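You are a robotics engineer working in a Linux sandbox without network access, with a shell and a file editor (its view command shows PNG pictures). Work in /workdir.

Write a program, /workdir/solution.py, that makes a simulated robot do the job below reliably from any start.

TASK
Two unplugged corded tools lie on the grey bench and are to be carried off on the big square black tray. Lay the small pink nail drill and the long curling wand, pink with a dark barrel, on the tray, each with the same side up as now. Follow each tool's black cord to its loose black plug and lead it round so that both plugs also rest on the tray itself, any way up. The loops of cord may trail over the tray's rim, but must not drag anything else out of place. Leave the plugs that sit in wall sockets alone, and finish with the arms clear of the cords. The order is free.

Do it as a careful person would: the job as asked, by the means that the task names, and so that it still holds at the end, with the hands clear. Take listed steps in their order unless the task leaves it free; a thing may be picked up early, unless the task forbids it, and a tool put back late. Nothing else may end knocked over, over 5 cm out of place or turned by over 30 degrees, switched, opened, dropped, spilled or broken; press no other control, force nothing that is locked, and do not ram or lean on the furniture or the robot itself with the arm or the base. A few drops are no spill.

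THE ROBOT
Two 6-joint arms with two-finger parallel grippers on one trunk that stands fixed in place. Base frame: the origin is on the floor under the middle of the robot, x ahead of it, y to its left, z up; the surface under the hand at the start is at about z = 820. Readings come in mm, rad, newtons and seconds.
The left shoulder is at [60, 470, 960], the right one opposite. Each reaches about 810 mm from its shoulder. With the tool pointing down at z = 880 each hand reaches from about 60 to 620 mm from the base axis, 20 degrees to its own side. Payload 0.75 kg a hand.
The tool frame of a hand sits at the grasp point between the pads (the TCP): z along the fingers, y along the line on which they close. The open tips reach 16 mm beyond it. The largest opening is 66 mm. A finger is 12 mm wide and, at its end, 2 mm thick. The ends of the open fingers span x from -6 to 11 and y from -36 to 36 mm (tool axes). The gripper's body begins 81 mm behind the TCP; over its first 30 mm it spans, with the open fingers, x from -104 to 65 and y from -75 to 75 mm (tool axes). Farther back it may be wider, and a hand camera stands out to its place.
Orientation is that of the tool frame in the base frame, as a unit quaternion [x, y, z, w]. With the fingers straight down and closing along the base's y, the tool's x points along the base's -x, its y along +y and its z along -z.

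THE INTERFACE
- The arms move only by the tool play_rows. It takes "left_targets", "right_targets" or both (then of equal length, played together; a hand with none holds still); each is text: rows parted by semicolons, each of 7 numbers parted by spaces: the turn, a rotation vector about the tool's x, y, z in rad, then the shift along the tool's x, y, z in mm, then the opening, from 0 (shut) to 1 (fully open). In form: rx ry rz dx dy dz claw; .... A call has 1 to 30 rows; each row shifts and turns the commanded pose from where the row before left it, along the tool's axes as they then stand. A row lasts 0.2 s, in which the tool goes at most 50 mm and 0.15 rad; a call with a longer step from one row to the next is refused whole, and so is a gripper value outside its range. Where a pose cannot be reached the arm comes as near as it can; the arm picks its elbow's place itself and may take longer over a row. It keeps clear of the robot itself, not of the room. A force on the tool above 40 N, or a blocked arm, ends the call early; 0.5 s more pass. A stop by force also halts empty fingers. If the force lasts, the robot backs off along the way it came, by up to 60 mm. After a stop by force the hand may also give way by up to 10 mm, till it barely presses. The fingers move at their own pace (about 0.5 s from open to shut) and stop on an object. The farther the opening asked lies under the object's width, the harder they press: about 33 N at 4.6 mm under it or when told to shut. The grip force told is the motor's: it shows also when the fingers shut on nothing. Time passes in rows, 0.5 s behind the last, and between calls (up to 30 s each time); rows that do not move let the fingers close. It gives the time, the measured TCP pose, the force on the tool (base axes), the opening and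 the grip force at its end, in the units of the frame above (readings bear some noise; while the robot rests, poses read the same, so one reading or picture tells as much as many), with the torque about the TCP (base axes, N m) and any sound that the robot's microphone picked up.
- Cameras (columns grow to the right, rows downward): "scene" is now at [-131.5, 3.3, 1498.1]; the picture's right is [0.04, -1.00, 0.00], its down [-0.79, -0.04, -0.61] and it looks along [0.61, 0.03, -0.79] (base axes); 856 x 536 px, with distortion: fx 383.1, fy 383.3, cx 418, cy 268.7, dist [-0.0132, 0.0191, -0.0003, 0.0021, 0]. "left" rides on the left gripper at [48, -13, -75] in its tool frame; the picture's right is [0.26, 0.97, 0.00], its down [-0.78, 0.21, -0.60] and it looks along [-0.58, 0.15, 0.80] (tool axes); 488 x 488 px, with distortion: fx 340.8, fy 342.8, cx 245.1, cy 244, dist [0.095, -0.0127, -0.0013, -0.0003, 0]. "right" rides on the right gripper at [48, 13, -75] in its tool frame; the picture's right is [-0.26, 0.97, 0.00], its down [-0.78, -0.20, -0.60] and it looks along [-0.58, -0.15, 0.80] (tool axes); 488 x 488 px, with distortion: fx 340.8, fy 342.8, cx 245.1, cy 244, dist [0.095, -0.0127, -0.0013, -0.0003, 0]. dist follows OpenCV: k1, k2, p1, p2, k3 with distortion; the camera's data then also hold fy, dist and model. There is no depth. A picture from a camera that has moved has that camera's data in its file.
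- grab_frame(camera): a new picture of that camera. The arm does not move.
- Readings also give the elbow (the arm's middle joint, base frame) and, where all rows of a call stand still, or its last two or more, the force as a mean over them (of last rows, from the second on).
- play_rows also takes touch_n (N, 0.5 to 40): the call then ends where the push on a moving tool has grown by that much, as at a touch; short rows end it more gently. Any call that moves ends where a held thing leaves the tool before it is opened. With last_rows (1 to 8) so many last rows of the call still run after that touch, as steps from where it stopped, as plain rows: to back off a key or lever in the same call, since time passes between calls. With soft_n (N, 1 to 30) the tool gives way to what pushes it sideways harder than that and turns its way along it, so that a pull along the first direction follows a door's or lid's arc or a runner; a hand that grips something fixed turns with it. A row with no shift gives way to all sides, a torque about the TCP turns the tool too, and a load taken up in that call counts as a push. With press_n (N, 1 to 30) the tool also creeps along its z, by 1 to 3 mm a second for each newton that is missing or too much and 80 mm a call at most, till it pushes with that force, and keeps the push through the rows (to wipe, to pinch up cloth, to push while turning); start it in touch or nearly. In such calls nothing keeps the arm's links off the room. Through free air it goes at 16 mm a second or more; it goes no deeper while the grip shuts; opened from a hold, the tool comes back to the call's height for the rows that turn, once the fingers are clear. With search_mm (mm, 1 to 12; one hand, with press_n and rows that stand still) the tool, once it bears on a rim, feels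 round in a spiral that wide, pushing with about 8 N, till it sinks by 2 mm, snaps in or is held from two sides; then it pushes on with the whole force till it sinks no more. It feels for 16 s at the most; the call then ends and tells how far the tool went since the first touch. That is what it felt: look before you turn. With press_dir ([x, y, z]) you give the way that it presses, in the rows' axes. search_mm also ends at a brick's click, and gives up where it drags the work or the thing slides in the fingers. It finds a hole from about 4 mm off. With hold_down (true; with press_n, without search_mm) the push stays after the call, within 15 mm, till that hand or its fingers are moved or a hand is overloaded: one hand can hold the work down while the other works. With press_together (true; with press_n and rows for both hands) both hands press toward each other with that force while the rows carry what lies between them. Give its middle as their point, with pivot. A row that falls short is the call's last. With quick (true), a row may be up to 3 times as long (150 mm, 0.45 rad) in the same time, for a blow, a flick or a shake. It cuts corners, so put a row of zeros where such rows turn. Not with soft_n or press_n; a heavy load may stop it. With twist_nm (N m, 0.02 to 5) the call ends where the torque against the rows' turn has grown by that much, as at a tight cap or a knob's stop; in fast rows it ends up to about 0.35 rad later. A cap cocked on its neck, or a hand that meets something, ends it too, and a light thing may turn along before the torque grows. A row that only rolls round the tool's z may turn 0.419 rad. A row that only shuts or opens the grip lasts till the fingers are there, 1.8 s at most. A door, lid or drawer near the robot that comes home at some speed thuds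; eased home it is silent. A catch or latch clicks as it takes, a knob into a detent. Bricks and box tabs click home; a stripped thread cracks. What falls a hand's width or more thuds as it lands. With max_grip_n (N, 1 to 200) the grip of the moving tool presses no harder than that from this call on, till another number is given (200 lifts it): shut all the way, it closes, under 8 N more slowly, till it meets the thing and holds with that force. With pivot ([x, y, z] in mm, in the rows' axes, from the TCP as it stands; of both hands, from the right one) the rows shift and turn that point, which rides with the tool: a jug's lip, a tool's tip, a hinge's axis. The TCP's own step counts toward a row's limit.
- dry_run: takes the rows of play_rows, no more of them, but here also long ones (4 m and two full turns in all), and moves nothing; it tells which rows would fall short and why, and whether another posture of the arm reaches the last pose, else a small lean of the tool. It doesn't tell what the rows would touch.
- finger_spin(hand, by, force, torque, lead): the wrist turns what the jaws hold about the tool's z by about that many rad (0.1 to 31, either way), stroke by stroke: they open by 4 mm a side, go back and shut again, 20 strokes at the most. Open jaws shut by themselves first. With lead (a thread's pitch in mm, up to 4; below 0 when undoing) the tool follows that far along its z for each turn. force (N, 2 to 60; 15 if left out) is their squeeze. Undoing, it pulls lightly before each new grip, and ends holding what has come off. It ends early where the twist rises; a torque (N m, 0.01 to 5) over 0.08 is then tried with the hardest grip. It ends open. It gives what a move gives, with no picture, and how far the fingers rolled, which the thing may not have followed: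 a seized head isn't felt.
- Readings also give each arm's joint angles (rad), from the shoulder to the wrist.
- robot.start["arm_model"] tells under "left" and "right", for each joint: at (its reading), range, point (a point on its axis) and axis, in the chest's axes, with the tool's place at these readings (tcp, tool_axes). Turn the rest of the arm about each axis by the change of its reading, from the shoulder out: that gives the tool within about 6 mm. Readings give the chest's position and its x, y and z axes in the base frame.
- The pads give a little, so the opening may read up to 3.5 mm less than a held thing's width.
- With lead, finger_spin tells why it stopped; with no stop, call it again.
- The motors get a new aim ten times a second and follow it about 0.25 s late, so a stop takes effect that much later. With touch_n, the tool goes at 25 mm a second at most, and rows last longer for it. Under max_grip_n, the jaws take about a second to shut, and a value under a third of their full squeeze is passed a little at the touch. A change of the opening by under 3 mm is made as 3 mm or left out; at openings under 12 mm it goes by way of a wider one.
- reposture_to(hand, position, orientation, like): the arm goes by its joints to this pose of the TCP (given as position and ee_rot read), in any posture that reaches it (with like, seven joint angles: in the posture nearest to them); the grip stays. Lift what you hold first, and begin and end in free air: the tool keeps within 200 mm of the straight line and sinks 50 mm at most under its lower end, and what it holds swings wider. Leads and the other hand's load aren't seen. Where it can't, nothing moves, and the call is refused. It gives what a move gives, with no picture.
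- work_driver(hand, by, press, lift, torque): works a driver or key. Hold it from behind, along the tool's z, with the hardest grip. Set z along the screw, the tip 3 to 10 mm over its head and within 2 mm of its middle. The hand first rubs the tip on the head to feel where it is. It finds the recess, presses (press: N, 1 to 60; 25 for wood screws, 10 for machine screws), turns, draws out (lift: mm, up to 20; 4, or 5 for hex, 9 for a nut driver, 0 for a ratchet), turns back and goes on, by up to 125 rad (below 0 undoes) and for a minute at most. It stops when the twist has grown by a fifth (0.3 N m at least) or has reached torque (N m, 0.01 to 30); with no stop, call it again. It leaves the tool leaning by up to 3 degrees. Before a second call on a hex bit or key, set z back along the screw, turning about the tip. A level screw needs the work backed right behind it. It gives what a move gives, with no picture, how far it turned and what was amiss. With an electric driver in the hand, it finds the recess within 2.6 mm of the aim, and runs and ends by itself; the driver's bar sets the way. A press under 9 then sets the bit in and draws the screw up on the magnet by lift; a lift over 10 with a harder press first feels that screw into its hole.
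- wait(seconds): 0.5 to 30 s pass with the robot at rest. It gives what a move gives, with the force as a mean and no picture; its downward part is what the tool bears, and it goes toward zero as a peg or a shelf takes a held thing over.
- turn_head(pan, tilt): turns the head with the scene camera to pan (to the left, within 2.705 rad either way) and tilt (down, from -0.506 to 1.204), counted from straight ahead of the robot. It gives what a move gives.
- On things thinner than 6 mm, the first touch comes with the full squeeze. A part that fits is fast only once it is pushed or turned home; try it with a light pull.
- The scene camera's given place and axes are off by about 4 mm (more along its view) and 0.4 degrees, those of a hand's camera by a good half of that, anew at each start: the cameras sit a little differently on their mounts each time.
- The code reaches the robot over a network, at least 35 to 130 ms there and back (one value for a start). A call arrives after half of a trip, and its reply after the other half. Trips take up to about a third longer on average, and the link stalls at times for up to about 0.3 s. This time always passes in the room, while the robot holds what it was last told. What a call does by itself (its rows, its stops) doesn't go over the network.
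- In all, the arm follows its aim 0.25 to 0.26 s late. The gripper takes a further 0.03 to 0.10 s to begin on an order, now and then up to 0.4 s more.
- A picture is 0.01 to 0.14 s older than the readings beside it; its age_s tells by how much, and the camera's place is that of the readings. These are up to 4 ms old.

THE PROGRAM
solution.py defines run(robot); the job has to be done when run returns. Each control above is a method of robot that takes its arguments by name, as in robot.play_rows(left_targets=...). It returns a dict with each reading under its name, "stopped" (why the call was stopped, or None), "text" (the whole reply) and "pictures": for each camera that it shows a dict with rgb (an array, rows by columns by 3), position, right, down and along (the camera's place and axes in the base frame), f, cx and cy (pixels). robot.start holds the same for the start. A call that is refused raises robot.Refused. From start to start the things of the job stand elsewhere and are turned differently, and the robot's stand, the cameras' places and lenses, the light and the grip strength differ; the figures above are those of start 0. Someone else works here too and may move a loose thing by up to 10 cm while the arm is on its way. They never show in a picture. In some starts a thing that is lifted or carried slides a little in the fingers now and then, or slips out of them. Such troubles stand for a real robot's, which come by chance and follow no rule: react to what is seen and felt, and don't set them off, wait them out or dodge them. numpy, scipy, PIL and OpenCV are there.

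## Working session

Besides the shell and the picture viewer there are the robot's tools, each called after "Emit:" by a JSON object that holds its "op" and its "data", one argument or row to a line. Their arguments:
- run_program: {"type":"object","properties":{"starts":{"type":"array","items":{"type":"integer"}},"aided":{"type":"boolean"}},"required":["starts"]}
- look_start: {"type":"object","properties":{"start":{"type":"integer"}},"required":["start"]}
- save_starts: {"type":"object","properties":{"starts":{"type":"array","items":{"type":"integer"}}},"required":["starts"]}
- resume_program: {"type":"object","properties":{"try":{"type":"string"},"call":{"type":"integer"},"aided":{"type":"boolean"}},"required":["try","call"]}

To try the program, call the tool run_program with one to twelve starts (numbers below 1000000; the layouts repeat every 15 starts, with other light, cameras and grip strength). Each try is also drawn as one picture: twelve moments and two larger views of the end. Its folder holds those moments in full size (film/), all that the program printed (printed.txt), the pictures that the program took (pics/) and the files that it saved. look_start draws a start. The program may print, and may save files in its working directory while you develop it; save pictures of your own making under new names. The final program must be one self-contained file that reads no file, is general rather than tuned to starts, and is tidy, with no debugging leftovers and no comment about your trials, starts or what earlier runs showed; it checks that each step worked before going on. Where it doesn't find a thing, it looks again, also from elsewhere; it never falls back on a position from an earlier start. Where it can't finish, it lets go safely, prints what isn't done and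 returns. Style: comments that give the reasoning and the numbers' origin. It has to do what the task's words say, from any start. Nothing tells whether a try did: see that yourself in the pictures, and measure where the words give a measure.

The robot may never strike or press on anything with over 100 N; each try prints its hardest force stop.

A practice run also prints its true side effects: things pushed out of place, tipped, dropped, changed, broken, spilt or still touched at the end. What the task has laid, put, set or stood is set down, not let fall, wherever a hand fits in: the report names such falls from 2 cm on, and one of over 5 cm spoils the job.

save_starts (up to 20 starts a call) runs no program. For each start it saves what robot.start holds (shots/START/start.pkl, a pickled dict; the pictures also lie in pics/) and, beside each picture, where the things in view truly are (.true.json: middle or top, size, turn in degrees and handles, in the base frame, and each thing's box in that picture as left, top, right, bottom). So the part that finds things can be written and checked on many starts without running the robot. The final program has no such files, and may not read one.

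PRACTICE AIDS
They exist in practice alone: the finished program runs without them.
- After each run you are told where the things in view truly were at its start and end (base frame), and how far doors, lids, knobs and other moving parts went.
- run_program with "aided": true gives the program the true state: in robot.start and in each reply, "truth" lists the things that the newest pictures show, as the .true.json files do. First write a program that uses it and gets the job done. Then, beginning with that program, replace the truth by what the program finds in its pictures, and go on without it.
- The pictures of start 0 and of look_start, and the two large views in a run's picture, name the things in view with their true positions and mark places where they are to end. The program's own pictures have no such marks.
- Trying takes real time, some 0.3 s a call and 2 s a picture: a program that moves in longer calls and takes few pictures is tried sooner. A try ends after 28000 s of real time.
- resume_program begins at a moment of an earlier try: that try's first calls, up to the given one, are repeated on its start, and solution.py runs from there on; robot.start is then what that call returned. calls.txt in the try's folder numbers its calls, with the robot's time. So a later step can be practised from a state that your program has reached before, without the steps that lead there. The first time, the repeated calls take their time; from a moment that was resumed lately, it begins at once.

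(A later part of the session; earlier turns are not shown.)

```bash
cd /workdir && cat dev/parts/30_find.py dev/parts/40_cords.py
```

```text
# ---------------------------------------------------------------- finding the tray and the tools

def find_front_edge(view):
    """The x of the bench's front edge: where, coming from the robot, grey takes over."""
    plain = (view.light > 0.72) & (np.abs(view.red) < 0.1) & (np.abs(view.blue) < 0.1)
    share = view.from_above(plain, BENCH_Z)[:, np.abs(MAP_Y) < 450].mean(1)
    return MAP_X[np.argmax(ndimage.median_filter(share, 9) > 0.4)] + 3.0


def find_box(view, image, size, unknown):
    """The pose of a low box of this size, or None: a rectangle in which `image` is high
    just inside the border and low just outside. `unknown` pixels vote neither way."""
    seen = view.from_above(image * (1 - unknown) + 0.3 * unknown, BENCH_Z + 0.6 * size[2])[::2, ::2]
    span = np.arange(-240.0, 241.0, 2 * CELL)
    offsets = np.stack(np.meshgrid(span, span, [0.0], indexing="ij"), -1)[:, :, 0]
    best = (0.0, 0.0, 0.0, 0.0)
    limit = 45 if size[0] == size[1] else 90
    for yaw in np.radians(np.arange(-limit, limit, 4.5)):
        reach = outside(Pose((0, 0, 0), yaw), size, offsets)
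        inner, outer = (reach > -22) & (reach < -4), (reach > 4) & (reach < 22)
        score = cv2.filter2D(seen, -1, inner / inner.sum() - outer / outer.sum())
        score[:, np.abs(MAP_Y[::2]) > 640] = 0      # the parked hands
        i, j = np.unravel_index(score.argmax(), score.shape)
        best = max(best, (score[i, j], MAP_X[2 * i], MAP_Y[2 * j], yaw))
    if best[0] < 0.52:      # a corner of any larger thing makes under 0.5
        return None
    vote, corners = (2 * image - 1) * (1 - unknown), standing_box(size)
    _, (x, y, yaw) = climb(
        lambda p: view.overlap(vote, [Pose((p[0], p[1], BENCH_Z), p[2]).place(corners)]),
        best[1:], (3, 3, 0.02))
    return Pose((x, y, BENCH_Z), yaw)


def tool_likeness(view, shape, pink, centres, yaw):
    """How well a tool with this heading matches at each centre; about 1 for the tool."""
    def mean(image, xs, ys, z=0.0):
        offsets = np.array([(x, y, z) for x in xs for y in ys], float) @ turn_z(yaw).T
        return view.sample(image, centres[:, None] + offsets).mean(1)

    half = shape.size[0] / 2
    spine = np.linspace(8 - half, half - 8, 9)
    score = (mean(pink, spine, (-8, 0, 8)) - 0.5 * mean(pink, spine, (-30, 30))
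             - 0.3 * mean(pink, (-half - 14, half + 18), (-5, 5)))
    depth = mean(view.red, spine, (-4, 4))
    if shape is WAND:
        return (score + 0.5 * (mean(view.dark, range(100, 200, 20), (-5, 5)) - 1)
                + 0.4 * (mean(pink, (218, 224), (-4, 4)) - 0.6) - 4 * np.maximum(depth - 0.16, 0))
    brown_bit = ramp(mean(view.red - view.blue, (101, 106, 111), (0,)), 0.06, 0.2)
    gaudy = mean(view.gaudy, np.linspace(-100, 100, 11), (-40, -20, 0, 20, 40))  # the hair clips
    return score + 0.25 * brown_bit - 4 * np.maximum(0.17 - depth, 0) - 1.5 * gaudy


def fit_tool(view, shape, vote, start, free_height):
    """Fit the silhouette of a tool's pink parts. Returns the pose and the share of
    the silhouette that is pink."""
    parts = [shape.body, WAND_TIP] if shape is WAND else [shape.body]
    area = view.mask([start.place(p) for p in parts]).sum()

    def pose_of(p):
        moved = start.place((p[0], p[1], 0.0))
        return Pose(view.at_height(moved, moved[2] + p[2]), start.yaw + p[3])

    def score(p):
        # The height is known to some 6 mm; the silhouette's size may correct that.
        doubt = 0.01 * area * (p[2] / 6) ** 2
        return view.overlap(vote, [pose_of(p).place(part) for part in parts]) - doubt

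    pose = pose_of(climb(score, np.zeros(4), (6, 4, 4 * free_height, 0.04))[1])
    placed = [pose.place(part) for part in parts]
    seen = max(view.overlap(vote != 0, placed), 0.4 * area, 1.0)
    return pose, view.overlap(vote > 0, placed) / seen


def find_tool(view, shape, tray, pink):
    """A tool's pose from the head camera, or None."""
    z = BENCH_Z + shape.rest
    core = blur(view.from_above(pink, z), 2.5) > 0.3
    core[(MAP_X < 150) | (MAP_X > 820)] = False
    centres = GRID[::2, ::2][core[::2, ::2]] + z * UP
    if not len(centres):
        return None
    yaws = np.radians(np.arange(-180, 180, 3))
    scores = np.array([tool_likeness(view, shape, pink, centres, yaw) for yaw in yaws])
    k, n = np.unravel_index(scores.argmax(), scores.shape)
    if scores[k, n] < 0.5:
        return None
    centre = centres[n]
    if np.abs(tray.local(centre)[:2]).max() < TRAY_HALF:
        centre = view.at_height(centre, TRAY_FLOOR + shape.rest)
    return fit_tool(view, shape, 2 * pink - 0.9, Pose(centre, yaws[k]), False)[0]
# ---------------------------------------------------------------- finding the plugs and the cords

TRACE_Z = BENCH_Z + 8.0     # between a cord that lies flat and one that crosses a rim
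TRACE_CELL = 2 * CELL
TRACE_STEP = 6              # cells; with 32 headings each step ends on its own cell
TRACE_HEADINGS = np.arange(32) * np.pi / 16
TRACE_MOVES = np.round(TRACE_STEP * along(TRACE_HEADINGS)[:, :2]).astype(int)


def tray_floor(view, tray):
    """The pixels that show the inside of the tray."""
    half = TRAY_INNER - 3
    square = [(x, y, 0.0) for x in (-half, half) for y in (-half, half)]
    floor, rim = (view.mask([tray.place(square) + (z - BENCH_Z) * UP]) for z in (TRAY_FLOOR, TRAY_RIM))
    return floor * rim > 0.5


def rubber_image(view, tray, span, big):
    """How much each pixel looks like cord or plug, and the brightness of what lies
    behind things narrower than `span` pixels. `big` masks the large dark things.

    On the bench, rubber is darker than its background. On the tray it is lighter by
    some 0.1 and lacks the tray's brown tinge of 0.04.
    """
    smooth = blur(view.light, 1.0)
    disc = cv2.getStructuringElement(cv2.MORPH_ELLIPSE, (span, span))
    behind = cv2.morphologyEx(np.maximum(smooth, 0.9 * big), cv2.MORPH_CLOSE, disc)
    gloss = 0.2 * ramp(view.steepness(), 0.72, 0.85)    # seen from above, it mirrors the lamps
    rubber = ramp(view.light / np.maximum(behind, 0.05), 0.85, 0.7) * ramp(view.light - gloss, 0.64, 0.44)
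    rubber = rubber * (1 - 0.7 * big)
    behind = np.where(big > 0.5, 0.4, behind)
    floor = tray_floor(view, tray)
    bare = floor & (smooth < 0.6)
    if bare.sum() > 200:
        bare &= smooth < np.percentile(smooth[bare], 70)
        weight = np.maximum(blur(bare, span / 2), 1e-6)
        light, red = (blur(image * bare, span / 2) / weight for image in (view.light, view.red))
        contrast = np.maximum(view.light - light, 0) / 0.1 + (red - view.red) / 0.04
        rubber[floor] = (ramp(contrast, 0.3, 1.0) * ramp(view.light, 1.05, 0.9))[floor]
    return rubber * ramp(np.maximum(np.abs(view.red), np.abs(view.blue)), 0.13, 0.07), behind


def plug_candidates(view, rubber):
    """Places of rubber blobs of a plug's size, as (score, centre), the best first."""
    z = BENCH_Z + PLUG.rest
    span = np.arange(-46.0, 47.0, CELL)
    radius = np.hypot(*np.meshgrid(span, span))
    core, ring = radius < 17, (radius > 34) & (radius < 44)
    score = cv2.filter2D(view.from_above(rubber, z), -1, core / core.sum() - 0.6 * ring / ring.sum())
    score[(MAP_X < 170) | (MAP_X > 780)] = 0     # the wall sockets lie beyond
    score[:, np.abs(MAP_Y) > 700] = 0            # and so do the parked hands
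    peaks = (score == ndimage.maximum_filter(score, 21)) & (score > 0.45)
    order = np.argsort(-score[peaks])[:8]
    return list(zip(score[peaks][order], GRID[peaks][order] + z * UP))


def step_costs(view, rubber, behind, tray, hidden, front_edge):
    """What it costs a traced cord to pass each cell with each heading: 0 along a
    visible line of rubber, 1 over bare bench, about half where a cord could be unseen."""
    floor = tray_floor(view, tray)
    # A cord dims the bench by over 0.45 in log brightness, a dark thing by about 0.12.
    expected = 0.12 + 0.33 * ramp(behind, 0.45, 0.85)
    ink = view.from_above(-np.log(np.maximum(view.light, 0.05)), TRACE_Z)
    on_tray = view.from_above(rubber * floor, TRACE_Z)
    expected = np.maximum(view.from_above(expected, TRACE_Z), 0.12)
    reach = np.abs(tray.local(GRID)[..., :2]).max(-1)
    expected[reach < TRAY_HALF + 3] = 1e3       # the rim would pass for a cord
    blank = 0.55 + 0.45 * ramp(view.from_above(behind, TRACE_Z), 0.5, 0.7)
    blank[reach < TRAY_INNER - 12] = 0.8
    blank[hidden] = blank[MAP_X < front_edge] = 0.45
    cells = np.stack(np.meshgrid(np.arange(len(MAP_Y)), np.arange(len(MAP_X))), -1)[::2, ::2]

    def shifted(image, offset):
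        return cv2.remap(image, (cells + offset[1::-1] / CELL).astype(np.float32), None,
                         cv2.INTER_LINEAR, borderMode=cv2.BORDER_REPLICATE)

    span = np.arange(-14.0, 15.0, CELL)
    offsets = np.stack(np.meshgrid(span, span, [0.0], indexing="ij"), -1)[:, :, 0]
    costs = []
    for angle, move in zip(TRACE_HEADINGS, TRACE_MOVES):
        local = offsets @ turn_z(angle)
        kernel = np.exp(-(local[..., 1] / 2.0) ** 2) * (np.abs(local[..., 0]) < 11)
        middle, side = np.r_[-move, 0] * TRACE_CELL / 2, along(angle + np.pi / 2)
        line = 0.0
        for image, full in ((ink, shifted(expected, middle)), (on_tray, 0.5)):
            image = cv2.filter2D(image, -1, kernel / kernel.sum())
            for off in (-1.5, 1.5):
                left, mid, right = (shifted(image, middle + (off + d) * side) for d in (-8, 0, 8))
                line = np.maximum(line, ramp((mid - np.maximum(left, right)) / full, 0.15, 1.0))
        if abs(np.cos(angle)) < 0.5:            # the edge itself would pass for a cord
            line[MAP_X[::2] < front_edge + 4] *= 0.25
        costs.append(shifted(blur(blank, 3), middle) * (1 - line))
    return np.array(costs, np.float32)


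class Trace:
    """The cheapest lines of a cord's length from one point to everywhere, by dynamic
    programming over place and heading. The fixed length forbids short cuts where a
    cord crosses itself or is hidden. Costs are counted in hundredths, for speed."""

    BENDS = (2, 4, 8, 11, 14, 17)   # each further 11 degrees within one step
    KINK = 200                      # any turn at all: a raised loop seen edge-on
    NEVER = 20000

    def __init__(self, costs, start, cord_length):
        self.steps = cord_length / (TRACE_STEP * TRACE_CELL)
        self.places = GRID[::2, ::2] + TRACE_Z * UP
        costs = np.round(100 * costs).astype(np.int16)
        first = np.minimum(length(self.places - start) ** 2 / 2, self.NEVER).astype(np.int16)
        self.totals = [np.repeat(first[None], 32, 0)]
        for _ in range(int(self.steps) + 4):
            total = self.totals[-1][np.arange(-len(self.BENDS), 32 + len(self.BENDS)) % 32]
            for bend in self.BENDS:
                total = np.minimum(total[1:-1], np.minimum(total[:-2], total[2:]) + bend)
            total = np.minimum(total, total.min(0) + self.KINK)
            total[:, :TRACE_STEP] = total[:, :, :TRACE_STEP] = self.NEVER   # no way round the map
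            self.totals.append(costs + [np.roll(t, m, (0, 1)) for t, m in zip(total, TRACE_MOVES)])

    def line_to(self, centre):
        """(cost, line) of the best cord that runs into a plug seen at this place."""
        offset = centre - self.places
        i, j = np.nonzero(length(offset) < 50)
        aim = wrap(TRACE_HEADINGS[:, None] - heading(offset[i, j]))
        ending = 1.5 * aim ** 2 + ((length(offset[i, j]) + PLUG.anchor[0]) / 10) ** 2
        options = np.array([total[:, i, j] / 100 + ending + 0.08 * (n - self.steps) ** 2
                            for n, total in enumerate(self.totals)])
        steps, k, m = np.unravel_index(options.argmin(), options.shape)
        turns = np.abs((np.arange(32) + 16) % 32 - 16)
        bends = np.r_[0, np.cumsum(self.BENDS), [self.KINK] * 16][turns]
        cells = [np.array([i[m], j[m]])]
        for total in self.totals[:steps][::-1]:
            cells.append((cells[-1] - TRACE_MOVES[k]) % total.shape[1:])
            k = np.argmin(total[:, cells[-1][0], cells[-1][1]] + np.roll(bends, k))
        return options.min(), self.places[tuple(np.array(cells[::-1]).T)]


def fit_plug(view, vote, start, yaws, doubt):
    """Fit a plug's silhouette near a pose, from each of these headings. The cord may
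    have rolled it. `doubt` is the cost of 1 rad of roll or 10 mm of height, as a share
    of the silhouette. Returns the pose and the share of the silhouette that is rubber."""
    area = view.mask(parts_of(PLUG, start)).sum()

    def score(p):
        penalty = doubt * area * (p[4] ** 2 + ((p[2] - start.position[2]) / 10) ** 2)
        pose = Pose(view.at_height(np.r_[p[:2], start.position[2]], p[2]), p[3], p[4])
        return view.overlap(vote, parts_of(PLUG, pose)) - penalty

    _, p = max((climb(score, (*start.position, yaw, start.roll), (4, 4, 3, 0.2, 0.3)) for yaw in yaws),
               key=lambda fit: fit[0])
    pose = Pose(view.at_height(np.r_[p[:2], start.position[2]], p[2]), p[3], p[4])
    seen = max(view.overlap(vote != 0, parts_of(PLUG, pose)), 0.4 * area, 1.0)
    return pose, view.overlap(vote > 0, parts_of(PLUG, pose)) / seen
```

```bash
cd /workdir && cat dev/parts/50_survey.py dev/parts/55_close.py dev/parts/60_model.py dev/parts/65_reach.py
```

```text
# ---------------------------------------------------------------- the survey

class NotFound(Exception):
    pass


class Survey:
    """All that one picture of the head camera shows. `hints` holds, for each tool, where
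    its cord is expected; they only settle doubts, as where the two cords run together."""

    def __init__(self, picture, hints=None):
        middle = (GRID[..., 0] > 260) & (GRID[..., 0] < 700) & (np.abs(GRID[..., 1]) < 540)
        self.view = view = View(picture, GRID[middle][::13] + BENCH_Z * UP)
        self.find_boxes()
        self.tools, pink = {}, view.pink
        covered = np.zeros(view.shape, np.float32)
        for shape in (WAND, DRILL):
            self.tools[shape] = pose = find_tool(view, shape, self.tray, pink * (1 - covered))
            if pose is None:
                raise NotFound("the " + shape.name)
            covered = np.maximum(covered, cv2.dilate(view.mask(parts_of(shape, pose)), np.ones((3, 3))))
        # 1/11 rad is twice a plug's width, as the head sees it.
        rubber, behind = rubber_image(view, self.tray, int(picture["f"] / 11) | 1, self.big)
        self.rubber, self.covered = rubber * (1 - covered), covered
        hidden = view.from_above(np.max([covered, view.gaudy, pink], 0), TRACE_Z) > 0.4
        costs = step_costs(view, self.rubber, behind, self.tray, hidden, self.front_edge)
        self.follow_cords(costs, hints or {})

    def find_boxes(self):
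        view = self.view
        self.front_edge = find_front_edge(view)
        # The robot's own dark base shows in front of the bench.
        big = view.mask([rounded_box((0, -700, BENCH_Z), (self.front_edge - 2, 700, BENCH_Z + 2), 1)])
        self.tray = find_box(view, view.dark, TRAY_SIZE, np.maximum(big, view.pink))
        if self.tray is None:
            raise NotFound("the tray")
        big = np.maximum(big, view.mask([self.tray.place(standing_box(TRAY_SIZE))]))
        lilac = ramp(blur(view.blue + view.red, 1), 0.02, 0.06) * ramp(view.blue, 0.0, 0.025)
        self.mixer = find_box(view, lilac, MIXER_SIZE, big)
        self.scale = find_box(view, view.dark, SCALE_SIZE, big)
        if self.scale is not None:
            big = np.maximum(big, view.mask([self.scale.place(standing_box(SCALE_SIZE))]))
        self.big = ramp(blur(big, 0.7), 0.1, 0.6)

    def follow_cords(self, costs, hints):
        """Trace each tool's cord to each blob that could be a plug, and keep the best pair."""
        view = self.view
        blobs = plug_candidates(view, self.rubber)
        if len(blobs) < 2:
            raise NotFound("a plug")
        options = []
        for shape, pose in self.tools.items():
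            astray = 0.0
            if shape in hints:
                line = resample(view.at_height(hints[shape], TRACE_Z), 200)
                astray = 0.15 * ramp(distance_to(marked(line)), 30, 120)[::2, ::2]
            trace = Trace(costs + astray, view.at_height(pose.place(shape.anchor), TRACE_Z),
                          CORD_LENGTH[shape])
            lines = [trace.line_to(view.at_height(centre, TRACE_Z)) for _, centre in blobs]
            options.append([(cost - 20 * score, line) for (cost, line), (score, _) in zip(lines, blobs)])
        pairs = sorted((options[0][i][0] + options[1][j][0], i, j)
                       for i in range(len(blobs)) for j in range(len(blobs)) if i != j)
        note("pairs", [(round(float(c), 1), i, j) for c, i, j in pairs[:3]], np.array([b[0] for b in blobs]))  #DEV
        self.plugs, self.lines = {}, {}
        vote = (2 * self.rubber - 1) * (1 - self.covered) * np.maximum(1 - self.big, tray_floor(view, self.tray))
        for shape, choices, n in zip(self.tools, options, pairs[0][1:]):
            centre, line = blobs[n][1], choices[n][1]
            if outside(self.tray, TRAY_SIZE, centre) < 0:
                centre = view.at_height(centre, TRAY_FLOOR + PLUG.rest)
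            yaw = heading(view.at_height(centre, TRACE_Z) - line[-1])
            self.plugs[shape] = fit_plug(view, vote, Pose(centre, yaw), yaw + np.array([-0.3, 0.3]), 0.05)[0]
            self.lines[shape] = line

    def on_tray(self, shape):
        """Whether this tool, and whether its plug, lies inside the rim and on no other thing."""
        things = [(s, pose) for s in self.tools for s, pose in ((s, self.tools[s]), (PLUG, self.plugs[s]))]
        answers = []
        for kind, pose in ((shape, self.tools[shape]), (PLUG, self.plugs[shape])):
            discs = discs_at(kind, pose.position, pose.yaw)
            # Of two things that overlap, the smaller one counts as lying on top.
            under = [discs_at(s, p.position, p.yaw) for s, p in things
                     if p is not pose and s.size[0] >= kind.size[0]]
            answers.append(tray_margin(self.tray, kind, discs) > -6
                           and all(gaps(discs[:1] if kind is PLUG else discs, d).min() > -12 for d in under))
        return answers
# ---------------------------------------------------------------- close looks with a hand camera

def edge_images(view):
    """For 12 directions across an edge, how clear an edge each pixel has. A step of 15 %
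    in brightness counts in full, so a plug on the tray counts as much as on the bench."""
    angles, images = np.arange(12) * np.pi / 12, 0.0
    for channel in (np.log(view.light + 0.05), 2.0 * view.red / (blur(view.light, 1) + 0.1)):
        down, right = np.gradient(blur(channel, 1.3))
        across = np.abs([right * np.cos(a) + down * np.sin(a) for a in angles])
        images = np.maximum(images, np.tanh(np.maximum(across - np.roll(across, 6, 0) - 0.008, 0) / 0.035))
    return images


def outline_of(view, parts):
    """Pixels along the silhouette of two convex parts, and the direction across it at each."""
    hulls = [cv2.convexHull(view.project(part).astype(np.float32))[:, 0] for part in parts]
    pixels, directions = [], []
    for hull, other, count in zip(hulls, hulls[::-1], (61, 31)):
        ring = resample(np.vstack([hull, hull[:1]]), count)
        middles = (ring[1:] + ring[:-1]) / 2
        free = [cv2.pointPolygonTest(other, tuple(point), False) < 0 for point in middles]
        pixels.append(middles[free])
        directions.append(np.round(heading(np.diff(ring, axis=0))[free] * 12 / np.pi + 6).astype(int) % 12)
    return np.vstack(pixels), np.concatenate(directions)


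def plug_close_up(view, expected, spread):
    """The plug's pose and a measure of the match (over 0.5 for a plug), from its outline.
    `spread` is how far in mm it may lie from where it is expected."""
    edges = edge_images(view)
    not_rubber = blur(np.maximum(ramp(view.light, 0.6, 0.95), view.gaudy), 2)
    filling = 0.6 * PLUG.body[::13]
    pixel = length(expected.position - view.eye) / view.lens["f"]
    shifts = np.stack(np.meshgrid(*[np.arange(-2.5 * spread, 2.5 * spread, 2.0) / pixel] * 2), -1).reshape(-1, 2)

    def match(pose, images, shift):
        pixels, directions = outline_of(view, parts_of(PLUG, pose))
        limit = np.array(view.shape[::-1]) - 1
        (u, v), (a, b) = (np.clip(p + shift[:, None] + 0.5, 0, limit).astype(int).T
                          for p in (pixels, view.project(pose.place(filling))))
        doubt = (0.02 * (length(shift) * pixel / spread) ** 2 + 0.015 * pose.roll ** 2
                 + 0.02 * ((pose.position[2] - expected.position[2]) / 8) ** 2
                 + 0.04 * min(abs(wrap(pose.yaw - expected.yaw)), 1.0))
        return images[directions[:, None], v, u].mean(0) - 0.3 * not_rubber[b, a].mean(0) - doubt

    coarse = np.array([blur(cv2.dilate(image, np.ones((5, 5))), 1.5) for image in edges])
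    fine = np.array([blur(cv2.dilate(image, np.ones((3, 3))), 1.2) for image in edges])
    starts = []
    for yaw in expected.yaw + np.radians(np.arange(0, 360, 15)):
        for roll in (-0.6, 0.0, 0.6, 1.5):
            scores = match(Pose(expected.position, yaw, roll), coarse, shifts)
            moved = expected.position + view.axes[:, :2] @ shifts[scores.argmax()] * pixel
            starts.append((scores.max(), *view.at_height(moved, expected.position[2]), yaw, roll))

    def pose_of(p):
        return Pose(view.at_height(np.r_[p[:2], expected.position[2]], p[2]), p[3], p[4])

    def score(p):
        far = 0.02 * (length(p[:2] - expected.position[:2]) / spread) ** 2
        return match(pose_of(p), fine, np.zeros((1, 2)))[0] - far

    value, best = max((climb(score, start[1:], (2, 2, 5, 0.12, 0.25), 3) for start in sorted(starts)[-6:]),
                      key=lambda fit: fit[0])
    return pose_of(best), value


def tool_close_up(view, shape, expected):
    """A tool's pose and the share of its silhouette that is pink. Dark pixels may be a
    finger or a cord in front of it, so they count little."""
    hue, lit = blur(view.red / (view.light + 0.1), 1.5), view.light > 0.5
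    inside = lit & (view.mask([expected.place(shape.body)]) > 0.5)
    if inside.sum() < 100:
        return expected, 0.0
    # The wand is so pale that the threshold has to come from the picture itself.
    plain, full = np.percentile(hue[lit], 30).clip(-0.03, 0.02), np.percentile(hue[inside], 75)
    pink = ramp((hue - plain) / max(full - plain, 0.05), 0.3, 0.55)
    pink *= ramp(view.light, 0.36, 0.5) * (1 - view.gaudy)
    return fit_tool(view, shape, (2 * pink - 0.9) * (1 - 0.6 * view.dark), expected, True)
# ---------------------------------------------------------------- the cord's model

LINKS = 16              # about 55 mm each; the last one is the plug
BENDING_LENGTH = 185.0  # the cube root of stiffness over weight per length
FRICTION = 0.45
PLUG_WEIGHT = 1100.0    # forces are counted in mm of cord that weigh as much
ROOT_STIFFNESS = 3.0    # of the joint in the tool, against the others
MEMORY = 0.7            # how far a cord strives back to the shape in which it first lay


def skew(v):
    matrix = np.zeros(v.shape + (3,), v.dtype)
    matrix[..., [2, 0, 1], [1, 2, 0]] = v
    return matrix - matrix.swapaxes(-1, -2)


def small_turn(v):
    """Like turn(), for short vectors, and much quicker (Cayley's formula)."""
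    half = skew(v / 2)
    return np.eye(3, dtype=v.dtype) + (half + half @ half) * (2 / (1 + (v * v).sum(-1) / 4))[..., None, None]


def turn_between(start, end):
    """The rotation vectors, in the base frame, that take one set of frames to another."""
    m = end @ np.ascontiguousarray(start.swapaxes(-1, -2))
    sine = (m - m.swapaxes(-1, -2))[..., [2, 0, 1], [1, 2, 0]]
    size = length(sine) + 1e-6
    return sine * (np.arctan2(size, m[..., 0, 0] + m[..., 1, 1] + m[..., 2, 2] - 1) / size)[..., None]


class Cords:
    """Many copies of one cord: a chain of springy links, fixed in its tool, that sags,
    rests on the bench and slides there with friction. Each link's frame has x along it."""

    FIELDS = ("root", "root_axes", "frames", "rest", "stuck", "load", "tension", "stiffness", "friction")
    CHAIN = 2 * np.eye(LINKS) - np.eye(LINKS, k=1) - np.eye(LINKS, k=-1)
    MOVED_BY = np.kron(np.tri(LINKS), np.ones((3, 3))).astype(np.float32)

    def __init__(self, shape, pose, points):
        """One cord, at ease as it runs through these points, the last being the plug's middle."""
        self.root, self.root_axes = pose.place(shape.anchor), pose.axes
        steps = np.diff(np.vstack([self.root, points]), axis=0)
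        link = length(steps[:-1]).mean()
        self.lengths = np.float32(length(steps))
        self.weights = np.float32([link] * (LINKS - 1) + [PLUG_WEIGHT])
        self.radii = np.float32([CORD_RADIUS] * (LINKS - 2) + [PLUG.rest - 4] * 2)
        self.frames = turn_z(heading(steps)) @ turn(np.outer(np.arcsin(unit(steps)[:, 2]), (0, -1, 0)))
        self.rest = np.vstack([pose.axes[None], self.frames[:-1]]).swapaxes(1, 2) @ self.frames
        self.stuck, self.load, self.tension = points[:, :2], self.weights, self.weights
        self.stiffness, self.friction = BENDING_LENGTH ** 3 / link, FRICTION
        for name in Cords.FIELDS:
            setattr(self, name, np.float32([getattr(self, name)]))

    def take(self, index):
        """Copies of the cords with these indices."""
        other = copy.copy(self)
        for name in self.FIELDS:
            setattr(other, name, getattr(self, name)[np.asarray(index)])
        return other

    def nodes(self):
        return self.root[:, None] + np.cumsum(self.lengths[:, None] * self.frames[..., 0], 1)

    def moments(self):
        """The moment with which each joint turns the link after it."""
        eased = np.concatenate([self.root_axes[:, None], self.frames[:, :-1]], 1) @ self.rest
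        moments = self.stiffness[:, None, None] * turn_between(self.frames, eased)
        moments[:, 0] *= ROOT_STIFFNESS
        return moments

    def settle(self, ground, plug=None, pull=None):
        """Let the cords come to rest, by a few Newton steps on the links' turns.

        `plug` holds the plugs' (positions, axes) while they are in the hand. `pull` ties
        the nodes to where they stick with springs this stiff, in place of friction.
        """
        count, eye = len(self.root), np.eye(3, dtype=np.float32)
        chain = self.CHAIN.copy()
        chain[-1, -1] = 1 if plug is None else 31
        chain[0, 0] = 1 + ROOT_STIFFNESS
        springs = self.stiffness[:, None, None] * np.kron(chain + 0.02 * np.eye(LINKS), eye).astype(np.float32)
        for _ in range(4):
            tangents = self.frames[..., 0]
            arms, nodes = self.lengths[:, None] * tangents, self.nodes()
            moments = self.moments()
            torques = moments.copy()
            torques[:, :-1] -= moments[:, 1:]

            # Each node is held along three directions: x and y by friction, and the ground's normal.
            under = ground[cell_of(nodes)]
            ways = np.tile(eye, (count, LINKS, 1, 1))
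            ways[:, :, 2, :2] = -under[..., 1:3]
            gap = nodes[..., 2] - self.radii - under[..., 0] - 1
            slip = nodes[..., :2] - self.stuck
            firm = np.empty_like(nodes)
            firm[..., :2] = (self.friction[:, None] * self.load / np.maximum(length(slip), 2)
                             if pull is None else pull)[..., None]
            firm[..., 2] = self.weights / (1 + np.maximum(gap, 0))
            pushes = -firm * np.dstack([slip, np.minimum(gap, 0)])
            if plug is not None:
                ways[:, -1], firm[:, -1] = eye, 500
                pushes[:, -1] = 500 * (plug[0] - nodes[:, -1])
                torques[:, -1] += 30 * self.stiffness[:, None] * turn_between(self.frames[:, -1], plug[1])

            levers = skew(arms).reshape(count, -1, 3)
            torques += np.cross(arms, self.carried(pushes, ways))
            slopes = ways.reshape(count, -1, 3) @ levers.swapaxes(1, 2) * self.MOVED_BY
            system = slopes.swapaxes(1, 2) @ (slopes * (firm + 0.1).reshape(count, -1, 1)) + springs
            swing = (self.tension * self.lengths)[..., None, None] * (
                eye - tangents[..., None] * tangents[..., None, :])     # a taut link resists turning
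            np.einsum("biaic->biac", system.reshape(count, LINKS, 3, LINKS, 3))[...] += swing
            step = np.linalg.solve(system, torques.reshape(count, -1, 1))
            pushes -= firm * (slopes @ step).reshape(firm.shape)
            self.load = 0.5 * self.load + 0.5 * np.where(gap < 3, pushes[..., 2], 0).clip(0, 3 * self.weights)
            self.tension = length(self.carried(pushes, ways))
            step *= 0.5 / np.maximum(np.abs(step).max(1, keepdims=True), 0.5)
            self.frames = small_turn(step.reshape(arms.shape)) @ self.frames
        if pull is None:
            slip = self.nodes()[..., :2] - self.stuck
            self.stuck = self.stuck + slip * (1 - 2 / np.maximum(length(slip), 2))[..., None]

    def carried(self, pushes, ways):
        """The force that each link passes on."""
        forces = (pushes[..., None, :] @ ways)[..., 0, :]
        forces[..., 2] -= self.weights
        return np.cumsum(forces[:, ::-1], 1)[:, ::-1]
# ---------------------------------------------------------------- what the arms can do

UPPER_ARM, FOREARM, HAND = 306.0, 300.0, 200.0      # from the robot's arm model
WRIST_REACH = 570.0     # of 606: stretched further, the joints' friction passes for a collision
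DOWN = np.diag([-1.0, 1.0, -1.0])

# The fingers' backs and the corners of the gripper's body and camera, in the tool frame.
HAND_POINTS = np.array([(x, y, -40) for x in (-15, 20) for y in (-52, 52)]
                       + [(x, y, -81) for x in (-45, 45) for y in (-75, 0, 75)]
                       + [(-104, 0, -95), (70, 0, -70), (0, 0, -200)], float)


def shoulder_of(side):
    """Side is 1 for the left arm and -1 for the right one."""
    return np.array([60.0, 0.0, 960.0]) + np.multiply.outer(side, (0.0, 470.0, 0.0))


def within_reach(side, position, axes):
    """The hand's axes, leant away from the shoulder just enough for the wrist to reach."""
    out, fingers = position - shoulder_of(side), axes[..., 2]
    far = length(out)
    allowed = np.arccos(np.clip((far ** 2 + HAND ** 2 - WRIST_REACH ** 2) / (2 * HAND * far), -1, 1))
    actual = np.arccos(np.clip((fingers * out).sum(-1) / far, -1, 1))
    return turn(unit(np.cross(fingers, out)) * np.maximum(actual - allowed, 0)[..., None]) @ axes


def strain(side, positions, axes):
    """A cost for paths of the hand (their last axis is time); infinite where a joint,
    with the elbow up, would come near its end or the wrist would pass through straight."""
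    wrist = positions - HAND * axes[..., 2] - shoulder_of(side)
    far = length(wrist)
    slope = np.arcsin(wrist[..., 2] / far) - np.arccos(
        np.clip((far ** 2 + FOREARM ** 2 - UPPER_ARM ** 2) / (2 * far * FOREARM), -1, 1))
    forearm = along(heading(wrist)) * np.cos(slope)[..., None] + np.multiply.outer(np.sin(slope), UP)
    level, hinge = along(heading(wrist) + np.pi / 2), unit(np.cross(forearm, axes[..., 2]))
    bend = np.arccos(np.clip((forearm * axes[..., 2]).sum(-1), -1, 1))
    twist = np.arccos(np.clip((level * hinge).sum(-1), -1, 1))
    roll = np.unwrap(np.arctan2((hinge * axes[..., 0]).sum(-1), (hinge * axes[..., 1]).sum(-1)))
    barred = ((far > WRIST_REACH + 2) | (far < 150) | (twist > 1.3) | (bend < 0.33) | (bend > 2.05)
              | (np.abs(roll) > 2.8) | (np.abs(heading(wrist)) > 1.9) | (length(wrist[..., :2]) < 110))
    return np.where(barred, np.inf, 0.3 * ramp(far, 540, 570) + 0.6 * ramp(bend, 0.55, 0.33)
                    + 0.5 * ramp(np.abs(roll), 2.4, 2.8) + 0.5 * ramp(twist, 0.7, 1.3)).max(-1)
```

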